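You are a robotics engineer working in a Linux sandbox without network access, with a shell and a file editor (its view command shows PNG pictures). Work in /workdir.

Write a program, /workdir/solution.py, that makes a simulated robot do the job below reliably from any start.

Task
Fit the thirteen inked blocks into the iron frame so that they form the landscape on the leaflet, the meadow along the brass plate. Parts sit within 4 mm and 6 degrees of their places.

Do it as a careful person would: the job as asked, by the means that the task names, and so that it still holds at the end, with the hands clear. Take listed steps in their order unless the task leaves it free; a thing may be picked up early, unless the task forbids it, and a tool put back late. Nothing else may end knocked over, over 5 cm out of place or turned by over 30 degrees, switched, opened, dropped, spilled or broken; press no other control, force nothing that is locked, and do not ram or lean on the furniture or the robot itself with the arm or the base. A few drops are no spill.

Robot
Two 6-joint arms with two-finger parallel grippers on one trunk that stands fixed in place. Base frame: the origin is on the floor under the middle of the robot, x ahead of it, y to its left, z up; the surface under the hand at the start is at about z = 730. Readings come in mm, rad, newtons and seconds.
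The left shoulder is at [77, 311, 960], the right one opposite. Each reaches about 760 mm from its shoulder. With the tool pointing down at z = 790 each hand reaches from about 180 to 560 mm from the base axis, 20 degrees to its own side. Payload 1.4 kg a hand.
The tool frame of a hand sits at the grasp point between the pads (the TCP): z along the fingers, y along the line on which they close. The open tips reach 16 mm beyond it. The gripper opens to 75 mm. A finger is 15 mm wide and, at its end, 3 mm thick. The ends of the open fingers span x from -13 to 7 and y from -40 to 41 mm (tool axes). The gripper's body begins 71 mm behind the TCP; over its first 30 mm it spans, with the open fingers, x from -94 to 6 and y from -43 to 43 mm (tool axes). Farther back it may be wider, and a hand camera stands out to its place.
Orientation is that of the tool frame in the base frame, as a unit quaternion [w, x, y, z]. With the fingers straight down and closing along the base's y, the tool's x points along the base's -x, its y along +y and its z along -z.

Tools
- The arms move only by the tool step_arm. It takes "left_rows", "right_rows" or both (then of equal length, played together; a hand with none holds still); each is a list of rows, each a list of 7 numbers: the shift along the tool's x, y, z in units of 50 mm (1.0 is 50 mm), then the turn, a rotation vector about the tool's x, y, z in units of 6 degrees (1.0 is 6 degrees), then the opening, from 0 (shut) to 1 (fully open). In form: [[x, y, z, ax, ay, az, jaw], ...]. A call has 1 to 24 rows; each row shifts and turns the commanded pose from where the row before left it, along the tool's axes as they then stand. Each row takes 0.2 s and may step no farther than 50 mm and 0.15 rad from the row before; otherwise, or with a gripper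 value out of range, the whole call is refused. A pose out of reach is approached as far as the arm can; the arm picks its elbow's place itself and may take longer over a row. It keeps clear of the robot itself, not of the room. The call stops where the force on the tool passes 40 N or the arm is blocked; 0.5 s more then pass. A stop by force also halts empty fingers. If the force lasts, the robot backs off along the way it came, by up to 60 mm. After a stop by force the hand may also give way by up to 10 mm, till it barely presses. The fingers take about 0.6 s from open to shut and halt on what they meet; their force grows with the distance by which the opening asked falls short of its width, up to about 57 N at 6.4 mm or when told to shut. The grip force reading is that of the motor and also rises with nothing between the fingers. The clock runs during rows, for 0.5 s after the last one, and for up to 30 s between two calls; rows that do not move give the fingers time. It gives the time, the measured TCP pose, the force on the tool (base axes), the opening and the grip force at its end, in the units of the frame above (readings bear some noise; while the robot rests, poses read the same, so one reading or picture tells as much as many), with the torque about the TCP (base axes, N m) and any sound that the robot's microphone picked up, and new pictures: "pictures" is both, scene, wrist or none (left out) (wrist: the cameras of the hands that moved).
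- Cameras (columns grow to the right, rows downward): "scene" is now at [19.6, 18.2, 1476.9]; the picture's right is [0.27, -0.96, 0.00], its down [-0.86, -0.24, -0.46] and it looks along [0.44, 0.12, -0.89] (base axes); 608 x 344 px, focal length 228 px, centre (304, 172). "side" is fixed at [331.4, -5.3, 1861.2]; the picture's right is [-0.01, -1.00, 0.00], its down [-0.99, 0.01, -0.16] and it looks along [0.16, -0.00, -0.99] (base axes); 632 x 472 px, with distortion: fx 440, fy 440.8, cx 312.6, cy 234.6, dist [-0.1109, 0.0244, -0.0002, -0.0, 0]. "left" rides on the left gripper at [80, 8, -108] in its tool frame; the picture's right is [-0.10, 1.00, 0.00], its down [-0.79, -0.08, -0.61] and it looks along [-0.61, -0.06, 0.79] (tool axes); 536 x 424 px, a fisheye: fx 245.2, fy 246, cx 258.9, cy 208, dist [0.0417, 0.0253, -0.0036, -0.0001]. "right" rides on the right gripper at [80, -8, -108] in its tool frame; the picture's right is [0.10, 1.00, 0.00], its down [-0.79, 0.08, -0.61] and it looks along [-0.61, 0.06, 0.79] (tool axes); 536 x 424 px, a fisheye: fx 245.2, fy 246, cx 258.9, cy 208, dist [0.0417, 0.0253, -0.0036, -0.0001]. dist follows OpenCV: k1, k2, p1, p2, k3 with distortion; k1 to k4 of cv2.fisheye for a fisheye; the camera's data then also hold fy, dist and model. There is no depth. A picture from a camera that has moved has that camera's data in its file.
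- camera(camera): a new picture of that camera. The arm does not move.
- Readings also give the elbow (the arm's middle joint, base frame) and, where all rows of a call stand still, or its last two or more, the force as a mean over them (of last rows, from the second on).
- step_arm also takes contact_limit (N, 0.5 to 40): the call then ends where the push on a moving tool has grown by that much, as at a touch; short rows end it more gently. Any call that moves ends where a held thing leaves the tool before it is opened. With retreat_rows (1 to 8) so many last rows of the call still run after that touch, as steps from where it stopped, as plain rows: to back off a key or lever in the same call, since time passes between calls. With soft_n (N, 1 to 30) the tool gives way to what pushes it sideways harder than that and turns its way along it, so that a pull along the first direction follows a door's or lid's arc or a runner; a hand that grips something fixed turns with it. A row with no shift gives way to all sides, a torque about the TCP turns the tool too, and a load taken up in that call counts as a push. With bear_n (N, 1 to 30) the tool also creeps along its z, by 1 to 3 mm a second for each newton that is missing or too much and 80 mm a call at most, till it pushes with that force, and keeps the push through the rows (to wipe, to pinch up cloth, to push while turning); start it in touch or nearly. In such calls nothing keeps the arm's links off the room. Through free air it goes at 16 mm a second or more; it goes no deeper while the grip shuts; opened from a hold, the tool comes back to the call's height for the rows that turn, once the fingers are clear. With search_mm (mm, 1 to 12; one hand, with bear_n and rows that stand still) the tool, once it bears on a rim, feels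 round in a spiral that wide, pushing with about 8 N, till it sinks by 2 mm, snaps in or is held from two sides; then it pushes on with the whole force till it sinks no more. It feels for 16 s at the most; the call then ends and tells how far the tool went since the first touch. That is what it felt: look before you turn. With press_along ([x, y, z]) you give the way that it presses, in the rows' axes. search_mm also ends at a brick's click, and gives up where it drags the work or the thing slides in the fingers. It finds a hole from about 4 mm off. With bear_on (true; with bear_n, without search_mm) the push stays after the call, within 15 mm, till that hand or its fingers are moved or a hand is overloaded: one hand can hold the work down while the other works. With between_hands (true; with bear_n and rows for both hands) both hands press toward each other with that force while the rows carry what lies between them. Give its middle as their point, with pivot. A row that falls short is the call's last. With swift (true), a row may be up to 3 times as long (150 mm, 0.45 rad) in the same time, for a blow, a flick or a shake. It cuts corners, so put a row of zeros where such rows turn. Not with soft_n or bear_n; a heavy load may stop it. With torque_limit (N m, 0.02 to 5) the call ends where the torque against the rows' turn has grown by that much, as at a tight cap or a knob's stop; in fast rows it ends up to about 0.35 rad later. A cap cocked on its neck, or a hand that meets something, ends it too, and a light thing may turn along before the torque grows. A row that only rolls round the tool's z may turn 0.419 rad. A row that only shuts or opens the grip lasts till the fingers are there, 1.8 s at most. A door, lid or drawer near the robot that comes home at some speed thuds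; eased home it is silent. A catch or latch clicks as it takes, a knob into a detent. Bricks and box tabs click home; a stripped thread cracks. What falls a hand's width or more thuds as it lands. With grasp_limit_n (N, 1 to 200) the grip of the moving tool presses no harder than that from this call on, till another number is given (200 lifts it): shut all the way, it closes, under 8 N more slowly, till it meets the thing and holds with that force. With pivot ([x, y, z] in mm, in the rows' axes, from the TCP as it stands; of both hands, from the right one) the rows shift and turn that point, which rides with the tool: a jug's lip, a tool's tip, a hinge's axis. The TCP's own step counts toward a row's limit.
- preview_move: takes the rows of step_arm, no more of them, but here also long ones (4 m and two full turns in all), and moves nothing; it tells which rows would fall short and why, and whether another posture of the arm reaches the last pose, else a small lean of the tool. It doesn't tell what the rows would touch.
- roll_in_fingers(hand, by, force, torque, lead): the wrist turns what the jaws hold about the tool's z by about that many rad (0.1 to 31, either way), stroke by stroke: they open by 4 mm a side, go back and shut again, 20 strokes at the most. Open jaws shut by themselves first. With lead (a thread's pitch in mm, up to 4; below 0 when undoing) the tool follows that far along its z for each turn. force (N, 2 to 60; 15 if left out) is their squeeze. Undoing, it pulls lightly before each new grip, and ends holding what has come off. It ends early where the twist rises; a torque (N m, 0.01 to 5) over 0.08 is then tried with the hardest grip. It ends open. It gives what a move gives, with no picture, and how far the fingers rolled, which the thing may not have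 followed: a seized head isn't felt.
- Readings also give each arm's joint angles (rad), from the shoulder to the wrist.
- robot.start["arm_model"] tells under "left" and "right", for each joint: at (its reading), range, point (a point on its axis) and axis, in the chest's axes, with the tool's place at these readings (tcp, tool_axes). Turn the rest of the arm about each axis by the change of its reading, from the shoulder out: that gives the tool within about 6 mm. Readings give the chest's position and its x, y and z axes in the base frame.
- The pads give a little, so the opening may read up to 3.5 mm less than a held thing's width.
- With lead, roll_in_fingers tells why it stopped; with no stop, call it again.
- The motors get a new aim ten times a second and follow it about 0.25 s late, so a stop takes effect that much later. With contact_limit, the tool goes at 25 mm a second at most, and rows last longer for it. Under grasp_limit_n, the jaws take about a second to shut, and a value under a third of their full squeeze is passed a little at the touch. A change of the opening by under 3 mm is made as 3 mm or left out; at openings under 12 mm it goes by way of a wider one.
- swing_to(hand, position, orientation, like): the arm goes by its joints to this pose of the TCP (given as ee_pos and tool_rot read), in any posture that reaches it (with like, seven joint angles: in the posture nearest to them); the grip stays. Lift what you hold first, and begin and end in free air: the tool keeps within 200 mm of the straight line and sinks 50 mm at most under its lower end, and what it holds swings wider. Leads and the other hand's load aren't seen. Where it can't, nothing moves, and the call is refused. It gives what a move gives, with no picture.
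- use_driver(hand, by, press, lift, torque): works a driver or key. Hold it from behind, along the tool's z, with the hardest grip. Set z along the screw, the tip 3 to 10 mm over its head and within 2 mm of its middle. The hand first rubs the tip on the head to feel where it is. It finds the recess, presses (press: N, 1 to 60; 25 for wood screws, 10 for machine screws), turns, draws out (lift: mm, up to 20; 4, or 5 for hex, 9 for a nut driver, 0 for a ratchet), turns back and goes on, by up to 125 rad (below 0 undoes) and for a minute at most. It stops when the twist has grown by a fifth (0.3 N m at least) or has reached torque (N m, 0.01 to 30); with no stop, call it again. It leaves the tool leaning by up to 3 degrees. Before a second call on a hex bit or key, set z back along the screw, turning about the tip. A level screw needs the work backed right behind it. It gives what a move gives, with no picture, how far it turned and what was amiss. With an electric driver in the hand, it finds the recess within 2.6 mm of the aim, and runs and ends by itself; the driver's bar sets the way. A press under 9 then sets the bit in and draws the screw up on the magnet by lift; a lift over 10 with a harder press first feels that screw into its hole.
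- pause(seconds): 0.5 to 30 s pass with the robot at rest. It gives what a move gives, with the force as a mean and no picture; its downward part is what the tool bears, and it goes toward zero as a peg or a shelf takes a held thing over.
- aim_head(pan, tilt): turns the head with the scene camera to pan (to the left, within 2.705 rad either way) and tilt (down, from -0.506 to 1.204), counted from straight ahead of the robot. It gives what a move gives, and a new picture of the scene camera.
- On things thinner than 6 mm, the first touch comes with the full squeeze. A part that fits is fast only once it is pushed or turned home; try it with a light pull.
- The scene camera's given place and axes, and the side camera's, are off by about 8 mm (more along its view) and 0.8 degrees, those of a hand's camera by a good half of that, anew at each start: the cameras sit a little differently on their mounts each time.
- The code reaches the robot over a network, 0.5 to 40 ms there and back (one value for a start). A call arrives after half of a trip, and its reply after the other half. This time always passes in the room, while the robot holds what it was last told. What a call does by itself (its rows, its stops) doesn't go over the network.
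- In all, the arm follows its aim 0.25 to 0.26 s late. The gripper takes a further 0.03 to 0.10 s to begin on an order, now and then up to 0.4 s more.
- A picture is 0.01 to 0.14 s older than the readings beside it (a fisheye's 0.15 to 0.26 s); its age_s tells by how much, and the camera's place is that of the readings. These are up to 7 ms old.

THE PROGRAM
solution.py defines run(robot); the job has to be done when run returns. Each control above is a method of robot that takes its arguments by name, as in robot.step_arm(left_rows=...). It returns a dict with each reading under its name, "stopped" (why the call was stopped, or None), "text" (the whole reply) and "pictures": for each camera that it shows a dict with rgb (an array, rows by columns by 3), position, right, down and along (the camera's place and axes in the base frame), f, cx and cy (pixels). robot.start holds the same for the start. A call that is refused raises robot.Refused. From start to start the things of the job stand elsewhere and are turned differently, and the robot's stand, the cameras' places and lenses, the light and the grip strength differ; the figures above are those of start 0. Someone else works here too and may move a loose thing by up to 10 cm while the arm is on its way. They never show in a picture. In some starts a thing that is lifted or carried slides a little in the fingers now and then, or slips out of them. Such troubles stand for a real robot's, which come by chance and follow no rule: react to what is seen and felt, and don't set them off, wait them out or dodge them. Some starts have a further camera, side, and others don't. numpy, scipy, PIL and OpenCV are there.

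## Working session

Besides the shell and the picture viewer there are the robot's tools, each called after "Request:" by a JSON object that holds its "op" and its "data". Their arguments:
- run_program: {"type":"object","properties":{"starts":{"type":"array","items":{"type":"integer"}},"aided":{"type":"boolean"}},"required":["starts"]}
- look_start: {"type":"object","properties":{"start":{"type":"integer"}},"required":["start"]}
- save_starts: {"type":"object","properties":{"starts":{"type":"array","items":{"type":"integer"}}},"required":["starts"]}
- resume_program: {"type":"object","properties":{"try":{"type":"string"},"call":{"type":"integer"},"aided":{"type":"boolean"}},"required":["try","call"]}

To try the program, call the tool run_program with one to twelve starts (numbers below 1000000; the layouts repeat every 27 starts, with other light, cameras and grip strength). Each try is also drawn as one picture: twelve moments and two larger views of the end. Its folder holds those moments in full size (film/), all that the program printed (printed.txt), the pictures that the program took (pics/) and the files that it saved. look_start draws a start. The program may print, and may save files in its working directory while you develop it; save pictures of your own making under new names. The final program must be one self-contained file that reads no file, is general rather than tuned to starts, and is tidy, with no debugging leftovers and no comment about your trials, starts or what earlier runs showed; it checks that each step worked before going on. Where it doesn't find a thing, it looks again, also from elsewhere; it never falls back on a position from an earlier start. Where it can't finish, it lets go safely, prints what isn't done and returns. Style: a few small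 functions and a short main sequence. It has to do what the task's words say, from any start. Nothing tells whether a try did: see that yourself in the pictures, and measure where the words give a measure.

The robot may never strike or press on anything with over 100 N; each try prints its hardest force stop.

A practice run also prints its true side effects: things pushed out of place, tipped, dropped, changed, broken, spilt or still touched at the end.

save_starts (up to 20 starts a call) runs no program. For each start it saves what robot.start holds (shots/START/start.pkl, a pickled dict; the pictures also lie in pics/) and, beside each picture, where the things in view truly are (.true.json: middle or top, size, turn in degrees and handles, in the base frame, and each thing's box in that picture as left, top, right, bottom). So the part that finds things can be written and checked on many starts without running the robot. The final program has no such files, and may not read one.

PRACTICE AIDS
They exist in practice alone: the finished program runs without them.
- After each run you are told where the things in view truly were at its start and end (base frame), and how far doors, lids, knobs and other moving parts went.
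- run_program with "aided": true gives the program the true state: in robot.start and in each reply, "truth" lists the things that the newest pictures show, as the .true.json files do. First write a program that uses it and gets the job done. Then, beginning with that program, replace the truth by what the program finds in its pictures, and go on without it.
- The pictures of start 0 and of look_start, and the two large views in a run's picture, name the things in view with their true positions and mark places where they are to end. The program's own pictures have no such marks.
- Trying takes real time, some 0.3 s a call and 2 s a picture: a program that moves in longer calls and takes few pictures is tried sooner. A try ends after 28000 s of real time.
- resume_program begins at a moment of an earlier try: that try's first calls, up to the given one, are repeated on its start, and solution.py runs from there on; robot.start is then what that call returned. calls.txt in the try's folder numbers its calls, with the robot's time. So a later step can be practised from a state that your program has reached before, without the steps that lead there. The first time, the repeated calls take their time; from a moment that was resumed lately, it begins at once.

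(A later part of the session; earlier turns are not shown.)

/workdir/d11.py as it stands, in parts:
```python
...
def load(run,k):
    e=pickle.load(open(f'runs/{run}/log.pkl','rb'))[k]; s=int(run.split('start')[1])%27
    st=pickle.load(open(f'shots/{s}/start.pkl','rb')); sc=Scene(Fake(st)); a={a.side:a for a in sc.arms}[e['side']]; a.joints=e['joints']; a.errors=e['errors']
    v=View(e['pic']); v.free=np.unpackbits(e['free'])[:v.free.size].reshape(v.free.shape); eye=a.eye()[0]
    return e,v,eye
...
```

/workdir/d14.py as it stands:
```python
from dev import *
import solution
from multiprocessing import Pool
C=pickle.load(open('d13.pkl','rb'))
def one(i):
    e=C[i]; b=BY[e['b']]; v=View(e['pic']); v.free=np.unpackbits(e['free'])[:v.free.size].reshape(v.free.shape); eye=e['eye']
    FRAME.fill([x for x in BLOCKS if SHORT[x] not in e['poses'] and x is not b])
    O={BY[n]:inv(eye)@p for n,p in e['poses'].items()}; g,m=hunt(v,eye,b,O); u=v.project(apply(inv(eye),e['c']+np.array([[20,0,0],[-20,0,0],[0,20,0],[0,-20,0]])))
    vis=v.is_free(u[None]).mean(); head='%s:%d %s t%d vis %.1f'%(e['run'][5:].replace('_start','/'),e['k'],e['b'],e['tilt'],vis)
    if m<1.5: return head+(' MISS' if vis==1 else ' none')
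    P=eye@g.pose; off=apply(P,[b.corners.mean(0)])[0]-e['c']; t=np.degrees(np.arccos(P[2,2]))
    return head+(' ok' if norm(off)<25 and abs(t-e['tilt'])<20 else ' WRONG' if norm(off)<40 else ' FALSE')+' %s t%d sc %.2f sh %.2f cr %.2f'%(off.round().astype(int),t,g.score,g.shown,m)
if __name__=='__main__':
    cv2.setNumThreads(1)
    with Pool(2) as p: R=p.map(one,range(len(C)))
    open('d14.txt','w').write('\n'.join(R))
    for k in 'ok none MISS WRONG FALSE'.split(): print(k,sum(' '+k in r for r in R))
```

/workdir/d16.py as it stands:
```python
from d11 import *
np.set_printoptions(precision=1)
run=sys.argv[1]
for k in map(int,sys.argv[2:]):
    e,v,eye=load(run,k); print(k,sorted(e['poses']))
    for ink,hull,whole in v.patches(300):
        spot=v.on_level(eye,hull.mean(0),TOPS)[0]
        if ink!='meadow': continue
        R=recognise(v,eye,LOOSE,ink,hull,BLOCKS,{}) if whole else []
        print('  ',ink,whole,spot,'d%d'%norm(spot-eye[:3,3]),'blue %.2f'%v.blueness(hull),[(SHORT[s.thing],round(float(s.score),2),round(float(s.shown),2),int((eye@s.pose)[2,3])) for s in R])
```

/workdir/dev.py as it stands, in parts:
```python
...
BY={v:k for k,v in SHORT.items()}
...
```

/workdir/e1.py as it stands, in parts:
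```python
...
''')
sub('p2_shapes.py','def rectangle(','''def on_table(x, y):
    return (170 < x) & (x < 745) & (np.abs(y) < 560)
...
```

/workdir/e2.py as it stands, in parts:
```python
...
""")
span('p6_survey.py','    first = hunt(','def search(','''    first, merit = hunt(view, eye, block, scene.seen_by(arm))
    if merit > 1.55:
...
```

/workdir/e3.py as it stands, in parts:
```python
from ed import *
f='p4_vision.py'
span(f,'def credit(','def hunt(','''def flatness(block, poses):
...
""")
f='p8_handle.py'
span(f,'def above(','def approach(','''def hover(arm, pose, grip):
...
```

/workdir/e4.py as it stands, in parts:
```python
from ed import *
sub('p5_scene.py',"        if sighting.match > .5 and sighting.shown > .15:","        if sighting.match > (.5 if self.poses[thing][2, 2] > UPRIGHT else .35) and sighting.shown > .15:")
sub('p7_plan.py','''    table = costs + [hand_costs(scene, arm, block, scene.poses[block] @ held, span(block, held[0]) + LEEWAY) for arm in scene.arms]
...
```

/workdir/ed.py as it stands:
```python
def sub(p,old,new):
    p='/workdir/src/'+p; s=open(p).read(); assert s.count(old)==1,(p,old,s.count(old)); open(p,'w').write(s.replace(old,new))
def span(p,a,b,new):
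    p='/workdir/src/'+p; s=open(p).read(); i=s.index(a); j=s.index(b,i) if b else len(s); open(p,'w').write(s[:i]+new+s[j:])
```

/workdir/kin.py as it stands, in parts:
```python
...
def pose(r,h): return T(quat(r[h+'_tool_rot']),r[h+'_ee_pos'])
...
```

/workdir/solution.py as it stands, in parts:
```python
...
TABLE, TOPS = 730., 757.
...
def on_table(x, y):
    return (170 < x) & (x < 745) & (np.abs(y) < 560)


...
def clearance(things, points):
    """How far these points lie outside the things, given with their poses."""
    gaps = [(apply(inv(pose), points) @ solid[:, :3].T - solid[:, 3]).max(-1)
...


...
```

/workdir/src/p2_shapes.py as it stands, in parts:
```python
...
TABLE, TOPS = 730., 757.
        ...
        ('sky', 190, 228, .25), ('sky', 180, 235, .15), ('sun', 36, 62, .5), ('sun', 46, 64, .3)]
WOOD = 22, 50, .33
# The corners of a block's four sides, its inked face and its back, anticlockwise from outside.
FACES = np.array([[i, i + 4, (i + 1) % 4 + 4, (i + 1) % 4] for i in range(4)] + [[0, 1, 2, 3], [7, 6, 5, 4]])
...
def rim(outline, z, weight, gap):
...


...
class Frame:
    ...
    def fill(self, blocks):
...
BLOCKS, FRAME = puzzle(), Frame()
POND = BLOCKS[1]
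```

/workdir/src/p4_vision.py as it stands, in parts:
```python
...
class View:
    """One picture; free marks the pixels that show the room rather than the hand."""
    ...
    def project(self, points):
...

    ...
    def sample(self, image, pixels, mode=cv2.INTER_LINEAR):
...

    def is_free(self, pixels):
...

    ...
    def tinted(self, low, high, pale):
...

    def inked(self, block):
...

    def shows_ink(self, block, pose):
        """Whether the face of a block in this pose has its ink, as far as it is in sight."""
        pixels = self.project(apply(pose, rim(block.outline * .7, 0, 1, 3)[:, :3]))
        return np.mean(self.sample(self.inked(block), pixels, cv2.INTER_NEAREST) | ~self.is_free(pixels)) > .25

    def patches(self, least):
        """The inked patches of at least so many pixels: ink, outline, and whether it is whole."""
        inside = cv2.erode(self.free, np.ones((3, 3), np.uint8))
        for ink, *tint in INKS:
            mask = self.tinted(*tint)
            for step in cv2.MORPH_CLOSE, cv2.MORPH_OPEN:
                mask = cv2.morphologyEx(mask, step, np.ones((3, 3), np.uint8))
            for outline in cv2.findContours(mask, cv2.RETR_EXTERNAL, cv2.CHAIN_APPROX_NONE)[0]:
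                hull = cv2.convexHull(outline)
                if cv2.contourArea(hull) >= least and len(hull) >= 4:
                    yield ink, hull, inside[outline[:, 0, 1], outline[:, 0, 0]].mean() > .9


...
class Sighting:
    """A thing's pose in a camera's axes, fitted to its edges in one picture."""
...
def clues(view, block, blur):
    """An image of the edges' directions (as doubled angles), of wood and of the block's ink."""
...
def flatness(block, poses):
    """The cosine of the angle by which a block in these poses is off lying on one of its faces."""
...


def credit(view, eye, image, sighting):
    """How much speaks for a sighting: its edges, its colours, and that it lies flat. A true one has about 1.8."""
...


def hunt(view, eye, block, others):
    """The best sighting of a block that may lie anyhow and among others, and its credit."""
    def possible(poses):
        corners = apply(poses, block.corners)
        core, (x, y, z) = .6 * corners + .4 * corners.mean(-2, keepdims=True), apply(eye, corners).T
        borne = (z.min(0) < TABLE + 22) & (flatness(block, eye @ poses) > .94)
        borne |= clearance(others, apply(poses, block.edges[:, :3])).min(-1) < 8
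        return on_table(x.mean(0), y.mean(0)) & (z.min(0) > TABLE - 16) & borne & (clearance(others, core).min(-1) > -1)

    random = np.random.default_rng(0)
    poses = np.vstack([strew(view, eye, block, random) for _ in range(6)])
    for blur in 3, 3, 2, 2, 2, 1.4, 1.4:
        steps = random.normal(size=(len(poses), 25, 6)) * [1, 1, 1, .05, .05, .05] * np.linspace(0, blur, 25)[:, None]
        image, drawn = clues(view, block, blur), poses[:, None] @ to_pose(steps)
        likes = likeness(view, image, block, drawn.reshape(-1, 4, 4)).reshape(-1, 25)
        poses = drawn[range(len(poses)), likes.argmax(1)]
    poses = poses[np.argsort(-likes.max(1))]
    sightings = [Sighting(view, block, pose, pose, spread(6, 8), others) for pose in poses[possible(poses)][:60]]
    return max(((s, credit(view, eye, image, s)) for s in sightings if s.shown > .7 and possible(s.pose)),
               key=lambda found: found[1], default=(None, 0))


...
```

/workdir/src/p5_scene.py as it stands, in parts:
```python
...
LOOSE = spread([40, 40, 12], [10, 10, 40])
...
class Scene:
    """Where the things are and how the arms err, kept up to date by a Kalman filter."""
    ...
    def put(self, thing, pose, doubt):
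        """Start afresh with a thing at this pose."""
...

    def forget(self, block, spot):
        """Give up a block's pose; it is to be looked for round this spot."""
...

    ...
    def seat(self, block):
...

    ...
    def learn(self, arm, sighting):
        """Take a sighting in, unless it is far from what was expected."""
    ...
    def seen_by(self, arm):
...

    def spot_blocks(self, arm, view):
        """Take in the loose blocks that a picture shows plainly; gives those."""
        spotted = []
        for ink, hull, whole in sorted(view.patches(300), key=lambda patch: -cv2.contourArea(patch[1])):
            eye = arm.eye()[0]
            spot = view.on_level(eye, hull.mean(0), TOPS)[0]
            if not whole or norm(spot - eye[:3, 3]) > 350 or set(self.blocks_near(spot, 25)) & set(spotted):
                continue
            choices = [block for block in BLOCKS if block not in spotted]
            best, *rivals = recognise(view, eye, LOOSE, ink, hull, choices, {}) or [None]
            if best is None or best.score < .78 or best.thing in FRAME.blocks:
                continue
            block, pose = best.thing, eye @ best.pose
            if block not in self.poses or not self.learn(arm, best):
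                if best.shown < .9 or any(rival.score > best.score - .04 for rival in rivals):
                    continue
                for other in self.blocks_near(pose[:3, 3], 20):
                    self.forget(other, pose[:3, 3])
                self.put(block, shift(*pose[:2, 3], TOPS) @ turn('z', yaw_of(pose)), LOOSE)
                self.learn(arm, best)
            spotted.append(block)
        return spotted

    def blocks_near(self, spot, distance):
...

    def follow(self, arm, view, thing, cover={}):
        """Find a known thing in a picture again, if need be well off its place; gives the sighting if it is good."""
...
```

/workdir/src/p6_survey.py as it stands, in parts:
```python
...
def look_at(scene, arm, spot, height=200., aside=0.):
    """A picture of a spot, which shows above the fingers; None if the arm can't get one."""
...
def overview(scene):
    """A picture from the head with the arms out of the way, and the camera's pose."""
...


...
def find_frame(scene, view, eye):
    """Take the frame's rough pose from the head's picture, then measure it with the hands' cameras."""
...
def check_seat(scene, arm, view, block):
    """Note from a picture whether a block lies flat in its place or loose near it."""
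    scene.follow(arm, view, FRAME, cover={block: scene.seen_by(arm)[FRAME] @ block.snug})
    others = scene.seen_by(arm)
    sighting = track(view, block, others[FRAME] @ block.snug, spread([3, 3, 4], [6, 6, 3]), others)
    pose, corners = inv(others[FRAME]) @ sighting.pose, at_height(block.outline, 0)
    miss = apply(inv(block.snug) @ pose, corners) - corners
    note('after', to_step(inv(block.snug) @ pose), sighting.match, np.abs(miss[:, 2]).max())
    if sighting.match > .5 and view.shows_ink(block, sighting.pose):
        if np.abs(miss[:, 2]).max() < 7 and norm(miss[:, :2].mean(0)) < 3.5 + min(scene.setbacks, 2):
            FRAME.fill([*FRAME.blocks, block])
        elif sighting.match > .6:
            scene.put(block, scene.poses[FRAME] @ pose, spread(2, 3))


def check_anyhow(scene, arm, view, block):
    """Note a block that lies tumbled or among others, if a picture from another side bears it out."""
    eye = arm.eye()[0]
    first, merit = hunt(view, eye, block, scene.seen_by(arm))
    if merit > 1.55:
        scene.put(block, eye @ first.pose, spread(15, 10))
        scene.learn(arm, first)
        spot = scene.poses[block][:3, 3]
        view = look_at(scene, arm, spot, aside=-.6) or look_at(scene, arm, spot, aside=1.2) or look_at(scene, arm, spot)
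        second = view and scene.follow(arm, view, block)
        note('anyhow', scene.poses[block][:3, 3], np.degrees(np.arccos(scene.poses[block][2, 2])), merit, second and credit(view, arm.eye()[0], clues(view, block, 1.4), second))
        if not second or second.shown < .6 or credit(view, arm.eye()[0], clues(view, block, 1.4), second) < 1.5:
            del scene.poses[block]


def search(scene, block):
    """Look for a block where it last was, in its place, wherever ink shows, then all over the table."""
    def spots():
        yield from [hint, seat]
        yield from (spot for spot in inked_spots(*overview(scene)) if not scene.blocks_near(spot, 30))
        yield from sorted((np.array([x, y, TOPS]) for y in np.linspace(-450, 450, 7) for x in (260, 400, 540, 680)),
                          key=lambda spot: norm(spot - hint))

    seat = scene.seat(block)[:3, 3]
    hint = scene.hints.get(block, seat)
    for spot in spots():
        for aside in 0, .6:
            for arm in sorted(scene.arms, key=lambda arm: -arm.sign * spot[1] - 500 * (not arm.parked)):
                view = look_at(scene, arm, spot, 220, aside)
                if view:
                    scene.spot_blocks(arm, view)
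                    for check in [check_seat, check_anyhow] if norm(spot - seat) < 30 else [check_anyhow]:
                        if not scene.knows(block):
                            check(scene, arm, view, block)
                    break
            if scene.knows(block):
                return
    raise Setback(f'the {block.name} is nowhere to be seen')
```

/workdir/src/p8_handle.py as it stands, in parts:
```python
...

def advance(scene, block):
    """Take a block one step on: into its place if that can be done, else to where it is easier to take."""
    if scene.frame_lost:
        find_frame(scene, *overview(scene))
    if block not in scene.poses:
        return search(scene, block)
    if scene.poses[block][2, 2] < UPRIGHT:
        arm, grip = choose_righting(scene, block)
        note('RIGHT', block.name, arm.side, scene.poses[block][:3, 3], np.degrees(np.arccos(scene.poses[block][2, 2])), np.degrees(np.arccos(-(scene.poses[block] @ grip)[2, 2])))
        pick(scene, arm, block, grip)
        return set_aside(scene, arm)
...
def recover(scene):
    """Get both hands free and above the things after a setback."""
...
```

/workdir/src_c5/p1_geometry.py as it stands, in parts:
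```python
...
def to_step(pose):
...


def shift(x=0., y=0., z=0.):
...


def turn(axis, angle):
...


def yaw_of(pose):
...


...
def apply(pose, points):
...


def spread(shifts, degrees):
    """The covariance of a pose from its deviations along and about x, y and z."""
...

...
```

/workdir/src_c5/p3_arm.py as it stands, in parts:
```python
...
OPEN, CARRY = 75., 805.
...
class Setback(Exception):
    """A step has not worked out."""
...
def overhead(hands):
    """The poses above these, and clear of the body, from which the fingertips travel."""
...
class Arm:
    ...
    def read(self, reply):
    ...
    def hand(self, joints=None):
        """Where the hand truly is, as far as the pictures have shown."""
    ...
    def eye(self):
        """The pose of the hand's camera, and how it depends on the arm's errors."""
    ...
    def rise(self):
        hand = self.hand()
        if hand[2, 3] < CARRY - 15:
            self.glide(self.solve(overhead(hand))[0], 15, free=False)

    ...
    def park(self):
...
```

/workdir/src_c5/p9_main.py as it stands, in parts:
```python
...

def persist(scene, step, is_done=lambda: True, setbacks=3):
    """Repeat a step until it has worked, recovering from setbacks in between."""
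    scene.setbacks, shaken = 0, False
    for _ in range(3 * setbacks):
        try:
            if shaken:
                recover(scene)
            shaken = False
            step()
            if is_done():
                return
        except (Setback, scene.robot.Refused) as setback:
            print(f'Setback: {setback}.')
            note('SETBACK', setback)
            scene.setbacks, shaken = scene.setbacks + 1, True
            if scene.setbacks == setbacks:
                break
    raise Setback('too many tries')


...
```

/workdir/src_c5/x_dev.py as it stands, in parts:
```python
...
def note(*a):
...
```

```bash
cd /workdir && python v1.py 020_start90 173 174 175 176 177 178; grep -A14 '^FAULT drop SUN' runs/020_start90/notes.txt | cut -c1-120
```

```text
FAULT drop SUN 8 14 172
SETBACK dropped on purpose
FOUND SUN 173 1 [504.0, 221.0, 769.0] 6
plan sun block 4 left True 10.00 [ 509.1  218.9  781.5]
down [-0.8 -1.2 -1.2]
picked -1.20
    track 176 SUN 0.92 0.70 [-0.8  0.5  1.8 -4.2 -0.2  1.9]
    track 176 F 0.67 0.63 [-4.1  6.7  0.9  0.1 -0.9  1.3] TRUE [-2.4  1.8 39.3 11.  -2. ]
    track 176 F 0.67 0.63 [-4.1  6.7  1.   0.2 -0.9  1.3] TRUE [-2.4  1.8 39.3 11.  -2. ]
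    track 177 SUN 0.98 0.70 [-0.1  1.   0.9 -5.   0.2 -2.2]
    track 177 F 0.68 0.59 [ 1.6 -5.4 -0.9 -0.1  0.6 -1.2] TRUE [-11.4  16.8  33.3   6.   -2. ]
    track 177 F 0.69 0.59 [ 1.6 -5.4 -0.8 -0.1  0.6 -1.2] TRUE [-11.4  16.8  33.3   6.   -2. ]
near [-9.3 18.2 30.3 -5.2  0.1 -1.2] 6.95
mid [-7.1 12.9 15.3 -0.  -0.2  0.4]
early [-7.1 12.9 15.3 -0.  -0.2  0.4]
```

View /workdir/v/a.png

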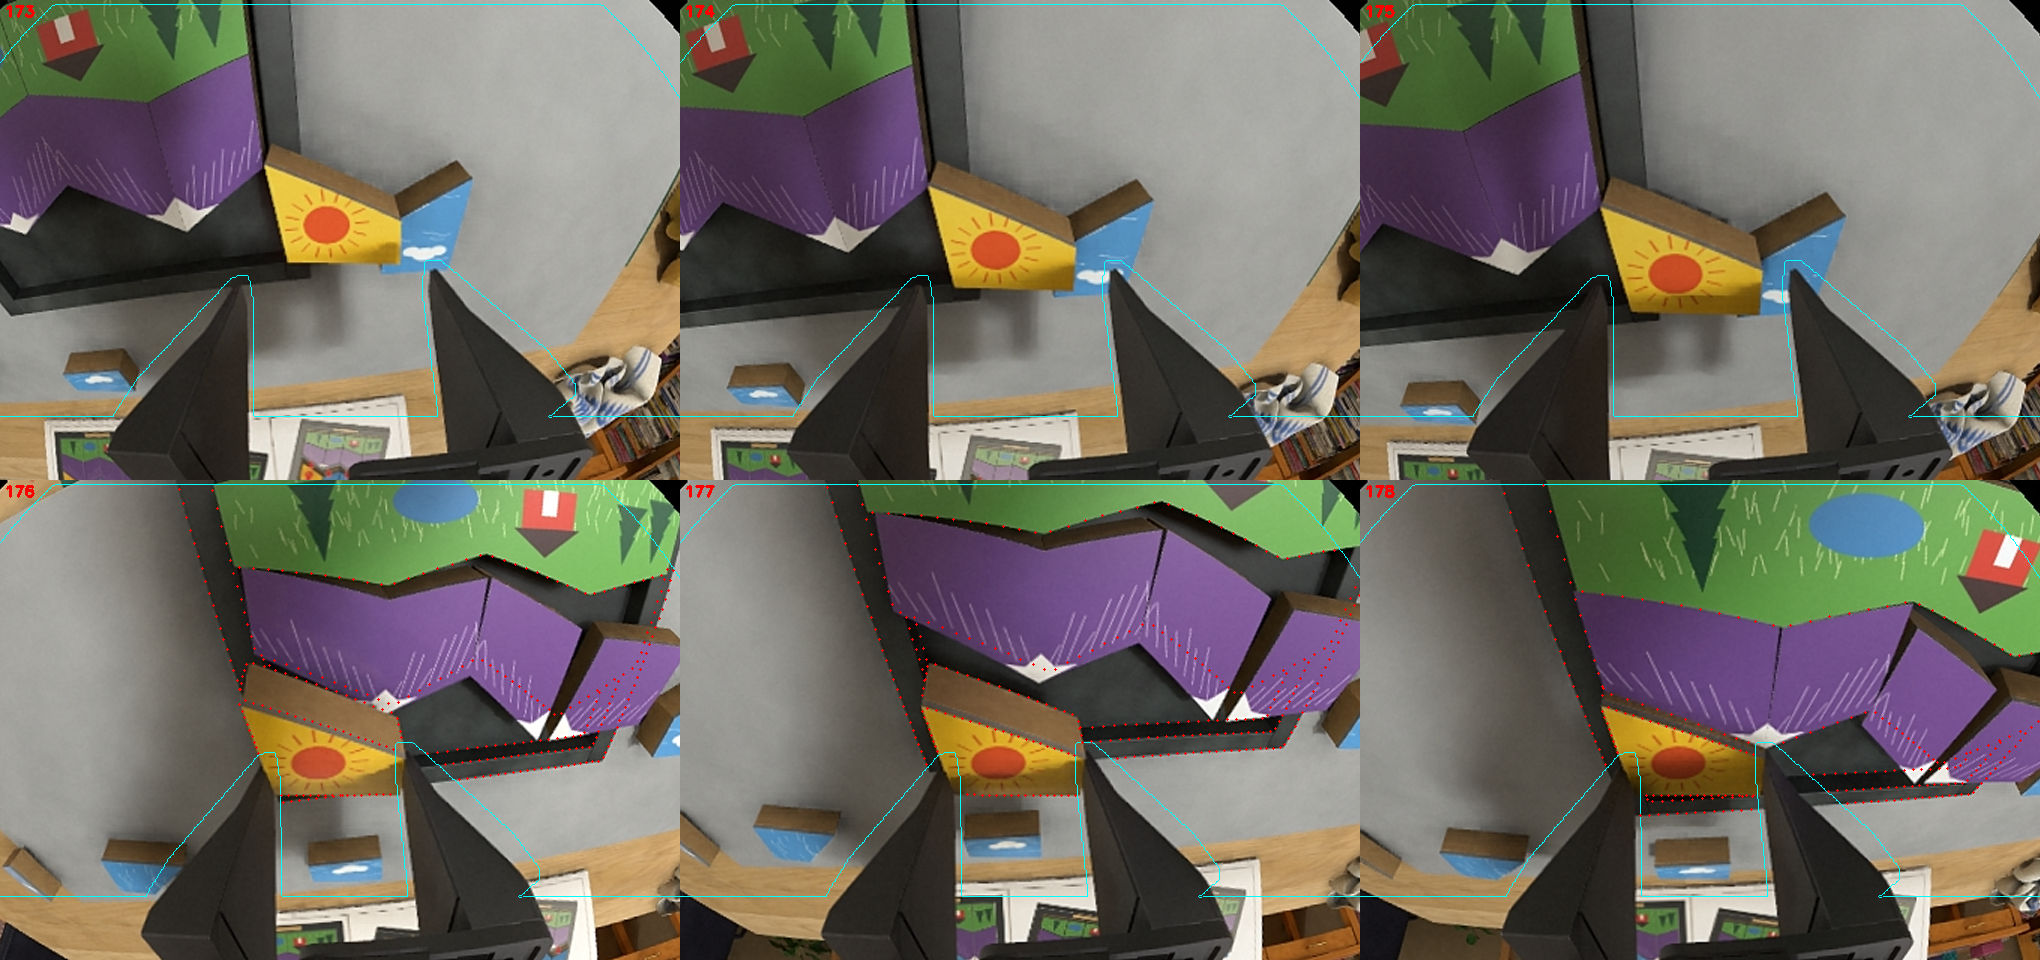

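```bash
cd /workdir && cat > e5.py <<'EOF'
from ed import *
sub('p3_arm.py','''        if hand[2, 3] < CARRY - 15:
''','''        if overhead(hand)[2, 3] > hand[2, 3] + 10:
''')
sub('p2_shapes.py',"WOOD = 22, 50, .33\n","WOOD, WATER = (22, 50, .33), (175, 235, .15)\n")
sub('p4_vision.py','''            mask = self.tinted(*tint)
''','''            mask = self.tinted(*tint)
            if ink == POND.ink:
                mask |= cv2.morphologyEx(mask, cv2.MORPH_CLOSE, np.ones((25, 25), np.uint8)) & self.tinted(*WATER)
''')
sub('p5_scene.py','''                for other in self.blocks_near(pose[:3, 3], 20):
                    self.forget(other, pose[:3, 3])
                self.put(block, shift(*pose[:2, 3], TOPS) @ turn('z', yaw_of(pose)), LOOSE)
                self.learn(arm, best)
''','''                self.put(block, shift(*pose[:2, 3], TOPS) @ turn('z', yaw_of(pose)), LOOSE)
                self.learn(arm, best)
            for other in set(self.blocks_near(pose[:3, 3], 20)) - {block}:
                self.forget(other, pose[:3, 3])
''')
span('p6_survey.py','        second = view and scene.follow','def search(','''        if view and block in scene.spot_blocks(arm, view):
            return
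        second = view and block in scene.poses and scene.follow(arm, view, block)
        note('anyhow', spot, merit, second and np.degrees(np.arccos(scene.poses[block][2, 2])), second and credit(view, arm.eye()[0], clues(view, block, 1.4), second))
        if not second or second.shown < .6 or credit(view, arm.eye()[0], clues(view, block, 1.4), second) < 1.55:
            scene.forget(block, spot)


''')
EOF
python e5.py && ./build.sh && python d16.py 020_start94 29 30 | grep -E "blue 0.[1-9]" | cut -c1-150; cat > d17.py <<'EOF'
from dev import *
np.set_printoptions(precision=1)
def test(run,k):
    e=pickle.load(open(f'runs/{run}/log.pkl','rb'))[k]; v=View(e['pic']); v.free=np.unpackbits(e['free'])[:v.free.size].reshape(v.free.shape)
    T=[t for t in e['tracks'] if t[0]=='F']
    if not T or len(e['seated'])<5: return
    F=T[-1][4]; seated=[BY[n] for n in e['seated']]; o=''
    for b in seated:
        FRAME.fill([x for x in seated if x is not b])
        g=Sighting(v,b,F@b.snug,F@b.snug,spread([3,3,2],[3,3,3]),{FRAME:F}); m=to_step(inv(F@b.snug)@g.pose)
        px=v.project(apply(F@b.snug,rim(b.outline*.8,0,1,3)[:,:3])); ink=np.mean(v.sample(v.inked(b),px,cv2.INTER_NEAREST)|~v.is_free(px))
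        o+=' %02d/%d/%02d'%(g.match*100,norm(m[:2]),min(99,ink*100))+('' if g.shown>.7 else '*')
    print(run[:3],run[9:],k,o)
for run in sorted(glob.glob('runs/01[79]*')+glob.glob('runs/020*')):
    if 'All thirteen' in open(run+'/printed.txt').read(): test(run[5:],-1)
for k in 176,178,179,204,214: test('020_start90',k)
EOF
python d17.py
```

```text
   meadow True [288.5 -71.4 757. ] d232 blue 0.21 [('M2', 0.9, 1.0, 754), ('M2', 0.41, 1.0, 774)]
   meadow True [286.8 -74.6 757. ] d231 blue 0.23 [('M2', 0.9, 1.0, 754), ('M2', 0.44, 1.0, 768)]
   meadow True [290.2 -68.2 757. ] d260 blue 0.21 [('M2', 0.9, 1.0, 754), ('M2', 0.47, 1.0, 767)]
   meadow True [291.7 -69.4 757. ] d259 blue 0.22 [('M2', 0.89, 1.0, 754), ('M2', 0.42, 1.0, 767)]
017 55 -1  77/0/99 65/0/95 67/0/99 73/0/99 74/0/99 52/0/95 57/0/94 58/1/92 97/0/99 78/0/99* 51/0/96 64/0/99 98/2/95
017 57 -1  80/0/99 91/1/97* 68/0/99 71/0/99 71/1/99 62/0/97 66/0/96 63/0/92 96/0/99* 83/0/99 86/1/99 91/0/99 90/1/99*
017 59 -1  83/0/99 73/0/97 74/1/99 43/0/99* 75/0/99 62/0/97 71/1/96 61/1/92 98/0/97 82/0/99* 49/0/96 65/0/99 98/1/97
017 62 -1  70/0/99* 51/0/90 55/1/99 72/0/99 71/0/99* 81/0/95* 59/0/94 67/0/92 96/0/99 74/3/99 52/0/98 62/0/99 85/1/99
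017 65 -1  76/0/99 52/0/95 68/0/99 54/0/99* 72/0/99 71/0/95 54/0/94 67/0/92 96/1/99* 91/0/99 63/0/98 64/0/99 98/1/97
017 68 -1  76/0/99 70/0/92 68/1/99 53/0/99* 73/0/99 54/0/95 53/0/94 60/0/92 97/0/99* 86/0/99 52/0/98 58/1/99 93/1/99
019 101 -1  76/0/99 72/0/90 75/0/99 58/0/99* 73/0/99 74/0/95 63/0/96 64/0/94 96/0/99 85/0/99* 53/0/98 89/1/99* 92/1/99
019 81 -1  75/1/99 66/3/95* 55/0/99 70/0/99 44/1/99* 46/0/95 60/1/96 65/1/92 94/1/99 82/1/99 45/2/98 67/1/99 93/2/99*
019 98 -1  76/0/99 59/1/90 57/0/99 71/0/99 70/0/84 44/2/95* 47/0/94 59/2/92 93/0/99 70/0/99* 50/0/96 57/1/99 77/0/97
020 103 -1  54/0/99* 71/1/92 81/0/99 65/0/99 67/2/98 50/0/93 51/0/92 53/1/92* 98/0/91 85/0/99 50/0/96 40/0/99 80/0/95
020 105 -1  67/1/99 57/0/85 60/0/99 55/0/99* 97/0/99* 80/0/95 59/0/96 62/0/94 98/0/99 87/0/99 60/3/98* 57/0/99 80/1/99
020 107 -1  76/0/99 72/0/92 73/1/99 55/0/99* 74/0/99 79/0/95 68/1/96 67/0/92 97/0/99* 86/0/99 56/0/98 66/0/99 90/1/99
020 85 -1  66/0/99* 72/0/92 72/1/99 57/0/99* 70/1/98 52/0/93 57/0/92 58/0/94 97/0/99* 85/0/97 41/3/98 50/1/99 82/1/99
020 90 176  56/0/99* 50/0/92* 59/0/99* 98/0/99* 36/1/99 48/0/76 62/0/69 44/1/30
020 90 178  72/1/99* 44/0/92* 58/0/99* 52/0/99* 93/0/99 85/0/97 55/0/73 54/0/32
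020 90 179  00/1/99* 51/0/97* 57/0/99* 56/0/99* 91/0/99 82/0/97 70/0/73 47/2/30
020 90 214  71/0/99* 66/0/99* 65/0/99* 68/0/99* 75/0/99 64/0/97 58/0/64 30/0/38 98/0/95 90/0/99
```

```bash
cd /workdir && cat > e6.py <<'EOF'
from ed import *
span('p4_vision.py','    def shows_ink(','    def patches(','''    def ink_share(self, block, pose):
        """How much of the face of a block in this pose has its ink or is out of sight."""
        pixels = self.project(apply(pose, rim(block.outline * .8, 0, 1, 3)[:, :3]))
        return np.mean(self.sample(self.inked(block), pixels, cv2.INTER_NEAREST) | ~self.is_free(pixels))

''')
sub('p6_survey.py',"view.shows_ink(block, sighting.pose):","view.ink_share(block, sighting.pose) > .25:")
sub('p8_handle.py','''def advance(scene, block):
    """Take a block one step on: into its place if that can be done, else to where it is easier to take."""
''','''def advance(scene, block):
    """Take a block one step on: into its place if that can be done, else to where it is easier to take."""
''')
span('p9_main.py','def persist(',None,'''def due():
    return next((block for block in BLOCKS if block not in FRAME.blocks), None)


def inspect(scene):
    """Look at the landscape so far, and strike from it the blocks that aren't in their places."""
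    if scene.frame_lost:
        find_frame(scene, *overview(scene))
    for arm in sorted(scene.arms, key=lambda arm: arm.parked):
        view = look_at(scene, arm, scene.poses[FRAME][:3, 3], 190)
        if view and scene.follow(arm, view, FRAME):
            for block in FRAME.blocks:
                if view.ink_share(block, scene.seen_by(arm)[FRAME] @ block.snug) < .8:
                    note('STRUCK', block.name)
                    scene.forget(block, scene.seat(block)[:3, 3])
            return
    scene.frame_lost = True
    raise Setback('the frame is not where it was')


def withdraw(scene):
    recover(scene)
    for arm in scene.arms:
        arm.park()


def persist(scene, step, is_done=lambda: True, setbacks=3):
    """Repeat a step until it has worked, recovering from setbacks in between."""
    scene.setbacks, shaken = 0, False
    for _ in range(3 * setbacks):
        try:
            if shaken:
                recover(scene)
                if FRAME.blocks and scene.setbacks % 3 == 2:
                    inspect(scene)
            shaken = False
            step(scene)
            if is_done():
                return
        except (Setback, scene.robot.Refused) as setback:
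            print(f'Setback: {setback}.')
            note('SETBACK', setback)
            scene.setbacks, shaken = scene.setbacks + 1, True
            if scene.setbacks == setbacks:
                break
    raise Setback('too many tries')


def run(robot):
    scene = Scene(robot)
    with suppress(Setback):
        persist(scene, survey)
        for _ in range(2 * len(BLOCKS)):
            count = len(FRAME.blocks)
            persist(scene, lambda scene: advance(scene, due()), lambda: len(FRAME.blocks) > count, 12)
            if not due():
                persist(scene, inspect)
            if not due():
                break
    with suppress(Setback):
        persist(scene, withdraw)
    missing = [block.name for block in BLOCKS if block not in FRAME.blocks]
    print('Not fitted: ' + ', '.join(missing) + '.' if missing else 'All thirteen blocks lie in the frame.')
''')
EOF
python e6.py; grep -n shows_ink src/*.py; grep -E '^(FAULT|FOUND|LOST|RIGHT|anyhow|SETBACK|RUB|DRAG|missing)' runs/020_start105/notes.txt | cut -c1-110 | head -16;  grep -B8 -A3 -E 'SETBACK the fingers missed' runs/020_start107/notes.txt | cut -c1-110; grep -B12 -A1 -E 'SETBACK the fingers do not' runs/020_start103/notes.txt | cut -c1-110
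```

```text
missing ['M2']
anyhow [ 408.4  219.4  763.1] 170.81 1.65 0.65
anyhow [ 412.4  224.3  757.3] 172.31 1.70 0.91
anyhow [ 629.4 -380.8  788.8] 5.05 1.59 None
anyhow [ 634.2 -397.1  785.9] 13.86 1.56 None
anyhow [ 636.  -367.9  787.3] 6.40 1.67 1.63
SETBACK the meadow block 3 is not where it was
anyhow [ 636.9 -390.3  794.4] 7.47 1.59 None
anyhow [390.1 -79.5 788.3] 9.09 1.66 1.58
SETBACK the meadow block 3 is not where it was
anyhow [392.9 -69.9 786.6] 6.69 1.56 1.47
anyhow [ 408.9  220.   761.7] 172.60 1.60 0.72
anyhow [ 367.9 -184.5  767.4] 81.49 1.67 None
anyhow [ 633.6 -381.2  790.6] 5.58 1.61 None
anyhow [ 425.9 -367.7  788.6] 0.85 1.85 1.65
SETBACK the fingers missed the meadow block 3
    track 63 M0 0.63 1.00 [-0.7  0.8 -8.   0.8 -0.8  1. ]
    track 64 M0 0.62 1.00 [-0.9 -0.5 -3.1  0.2 -0.3  0.5]
    track 64 M0 0.63 1.00 [-0.6  0.2 -4.5  1.  -0.6  0.9]
down [ 0.4 -0.5 -2.1]
    track 65 M0 0.62 1.00 [-0.6  0.7 -2.2  0.3 -0.3  0.5]
    track 65 M0 0.64 1.00 [-0.5  1.1 -2.8  0.9 -0.6  0.8]
down [-0.1 -0.6  0.3]
picked -41.40
SETBACK the fingers missed the meadow block 1
    track 67 M0 0.97 1.00 [-0.2 -1.3  0.9  0.2 -0.1 -0.5]
anyhow [ 330.2   90.   764.8] 45.23 1.74 1.80
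FOUND M0 68 2 [347.0, 89.0, 755.0] 46
seen [ 0.4 -0.3  8.4  0.7  1.4 -0.3]
    track 64 F 0.81 0.72 [ 0.5  0.2  0.4 -0.1 -0.   0.1] TRUE [-2.   0.9  0.3  0.  -0. ]
    track 64 M1 0.99 1.00 [-1.3  0.1 -0.   1.9 -0.6  0.8]
after [-1.3  0.1 -0.   1.9 -0.6  0.8] 0.99 0.99
DONE M1 2 [-2.   0.9  0.3  0.  -0. ] 152
DRAG meadow block 1 right False 23.99 [ 195.1 -214.3  755.9] [ 65.  76.   0.]
    track 66 M0 0.94 0.68 [-1.5  0.4 -1.3  0.1  0.   0.2]
plan meadow block 1 left True -0.00 [ 235.8 -167.9  754.9]
down [-1.7  0.6 -3.5]
down [ 3.9 -5.8  7.8]
down [-1.4  0.8 -3. ]
down [ 2.9 -1.9  4.4]
SETBACK the fingers do not get round the meadow block 1
plan meadow block 1 left True 10.00 [ 234.9 -174.   756.8]
```

```bash
cd /workdir && cat > e7.py <<'EOF'
from ed import *
span('p4_vision.py','    def possible(poses):','    poses = np.vstack([strew','''    def possible(poses):
        corners, ways = apply(poses, block.corners), poses[..., :3, 3] / norm(poses[..., :3, 3], axis=-1)[..., None]
        core, (x, y, z) = .6 * corners + .4 * corners.mean(-2, keepdims=True), apply(eye, corners).T
        borne = (z.min(0) < TABLE + 22) & (flatness(block, eye @ poses) > .94)
        borne |= clearance(others, apply(poses, block.edges[:, :3])).min(-1) < 8
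        apart = (clearance(others, core).min(-1) > -1) & (z.min(0) > TABLE - 16)
        twin = norm(np.cross(ways[..., None, :], known[:, :3, 3]), axis=-1).min(-1) < 12
        return on_table(x.mean(0), y.mean(0)) & borne & apart & ~twin

    known = [pose for thing, pose in others.items() if thing is not FRAME] + [others[FRAME] @ b.snug for b in FRAME.blocks]
    known, random = np.array(known), np.random.default_rng(0)
''')
sub('x_dev.py',"def run(robot):\n    t0","def run(robot):\n    t0")
EOF
python e7.py; ./build.sh; sed -n '/^def hunt/,/^def brass/p' solution.py; export OMP_NUM_THREADS=1 OPENBLAS_NUM_THREADS=1; python d14.py; grep -E 'WRONG|FALSE|MISS' d14.txt | grep -v 018/
```

```text
def hunt(view, eye, block, others):
    """The best sighting of a block that may lie anyhow and among others, and its credit."""
    def possible(poses):
        corners, ways = apply(poses, block.corners), poses[..., :3, 3] / norm(poses[..., :3, 3], axis=-1)[..., None]
        core, (x, y, z) = .6 * corners + .4 * corners.mean(-2, keepdims=True), apply(eye, corners).T
        borne = (z.min(0) < TABLE + 22) & (flatness(block, eye @ poses) > .94)
        borne |= clearance(others, apply(poses, block.edges[:, :3])).min(-1) < 8
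        apart = (clearance(others, core).min(-1) > -1) & (z.min(0) > TABLE - 16)
        twin = norm(np.cross(ways[..., None, :], known[:, :3, 3]), axis=-1).min(-1) < 12
        return on_table(x.mean(0), y.mean(0)) & borne & apart & ~twin

    known = [pose for thing, pose in others.items() if thing is not FRAME] + [others[FRAME] @ b.snug for b in FRAME.blocks]
    known, random = np.array(known), np.random.default_rng(0)
    poses = np.vstack([strew(view, eye, block, random) for _ in range(6)])
    for blur in 3, 3, 2, 2, 2, 1.4, 1.4:
        steps = random.normal(size=(len(poses), 25, 6)) * [1, 1, 1, .05, .05, .05] * np.linspace(0, blur, 25)[:, None]
        image, drawn = clues(view, block, blur), poses[:, None] @ to_pose(steps)
        likes = likeness(view, image, block, drawn.reshape(-1, 4, 4)).reshape(-1, 25)
        poses = drawn[range(len(poses)), likes.argmax(1)]
    poses = poses[np.argsort(-likes.max(1))]
    sightings = [Sighting(view, block, pose, pose, spread(6, 8), others) for pose in poses[possible(poses)][:60]]
    return max(((s, credit(view, eye, image, s)) for s in sightings if s.shown > .7 and possible(s.pose)),
               key=lambda found: found[1], default=(None, 0))


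def brass_lead(view, pose):
ok 83
none 40
MISS 11
WRONG 1
FALSE 24
019/101:169 S1 t90 vis 0.8 FALSE [-72 -41 -10] t88 sc 0.77 sh 1.61 cr 1.62
019/101:170 S1 t90 vis 1.0 WRONG [ 17  -8 -16] t89 sc 0.68 sh 0.90 cr 1.62
019/81:191 S1 t0 vis 1.0 MISS
019/85:72 P3 t0 vis 1.0 MISS
019/85:231 S0 t90 vis 0.0 FALSE [ -55 -217   23] t96 sc 0.74 sh 1.58 cr 1.50
019/85:240 S0 t90 vis 1.0 FALSE [ 220 -381    7] t94 sc 0.69 sh 1.45 cr 1.52
019/85:242 S0 t90 vis 1.0 MISS
019/85:243 S0 t90 vis 1.0 MISS
019/90:163 P1 t180 vis 0.0 FALSE [  86 -214    2] t89 sc 0.68 sh 1.35 cr 1.61
019/90:164 P1 t180 vis 0.2 FALSE [  78 -191   27] t92 sc 0.68 sh 1.18 cr 1.56
019/90:194 P1 t180 vis 0.0 FALSE [  94 -179   33] t96 sc 0.75 sh 1.18 cr 1.66
019/90:195 P1 t180 vis 0.0 FALSE [  89 -205   39] t89 sc 0.75 sh 0.99 cr 1.59
```

```bash
cd /workdir && cat > e8.py <<'EOF'
from ed import *
sub('p4_vision.py',"known[:, :3, 3]), axis=-1).min(-1) < 12","known), axis=-1).min(-1, initial=np.inf) < 12")
span('p4_vision.py','    known = [pose for thing','    poses = np.vstack([strew','''    known = [others[FRAME] @ each.snug if each in FRAME.blocks else others.get(each) for each in BLOCKS]
    known = np.reshape([pose[:3, 3] for pose in known if pose is not None], (-1, 3))
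    random = np.random.default_rng(0)
''')
EOF
python e8.py; ./build.sh x_dev.py; python -c "import ast;ast.parse(open('solution.py').read())"
```

```text
(no output)
```

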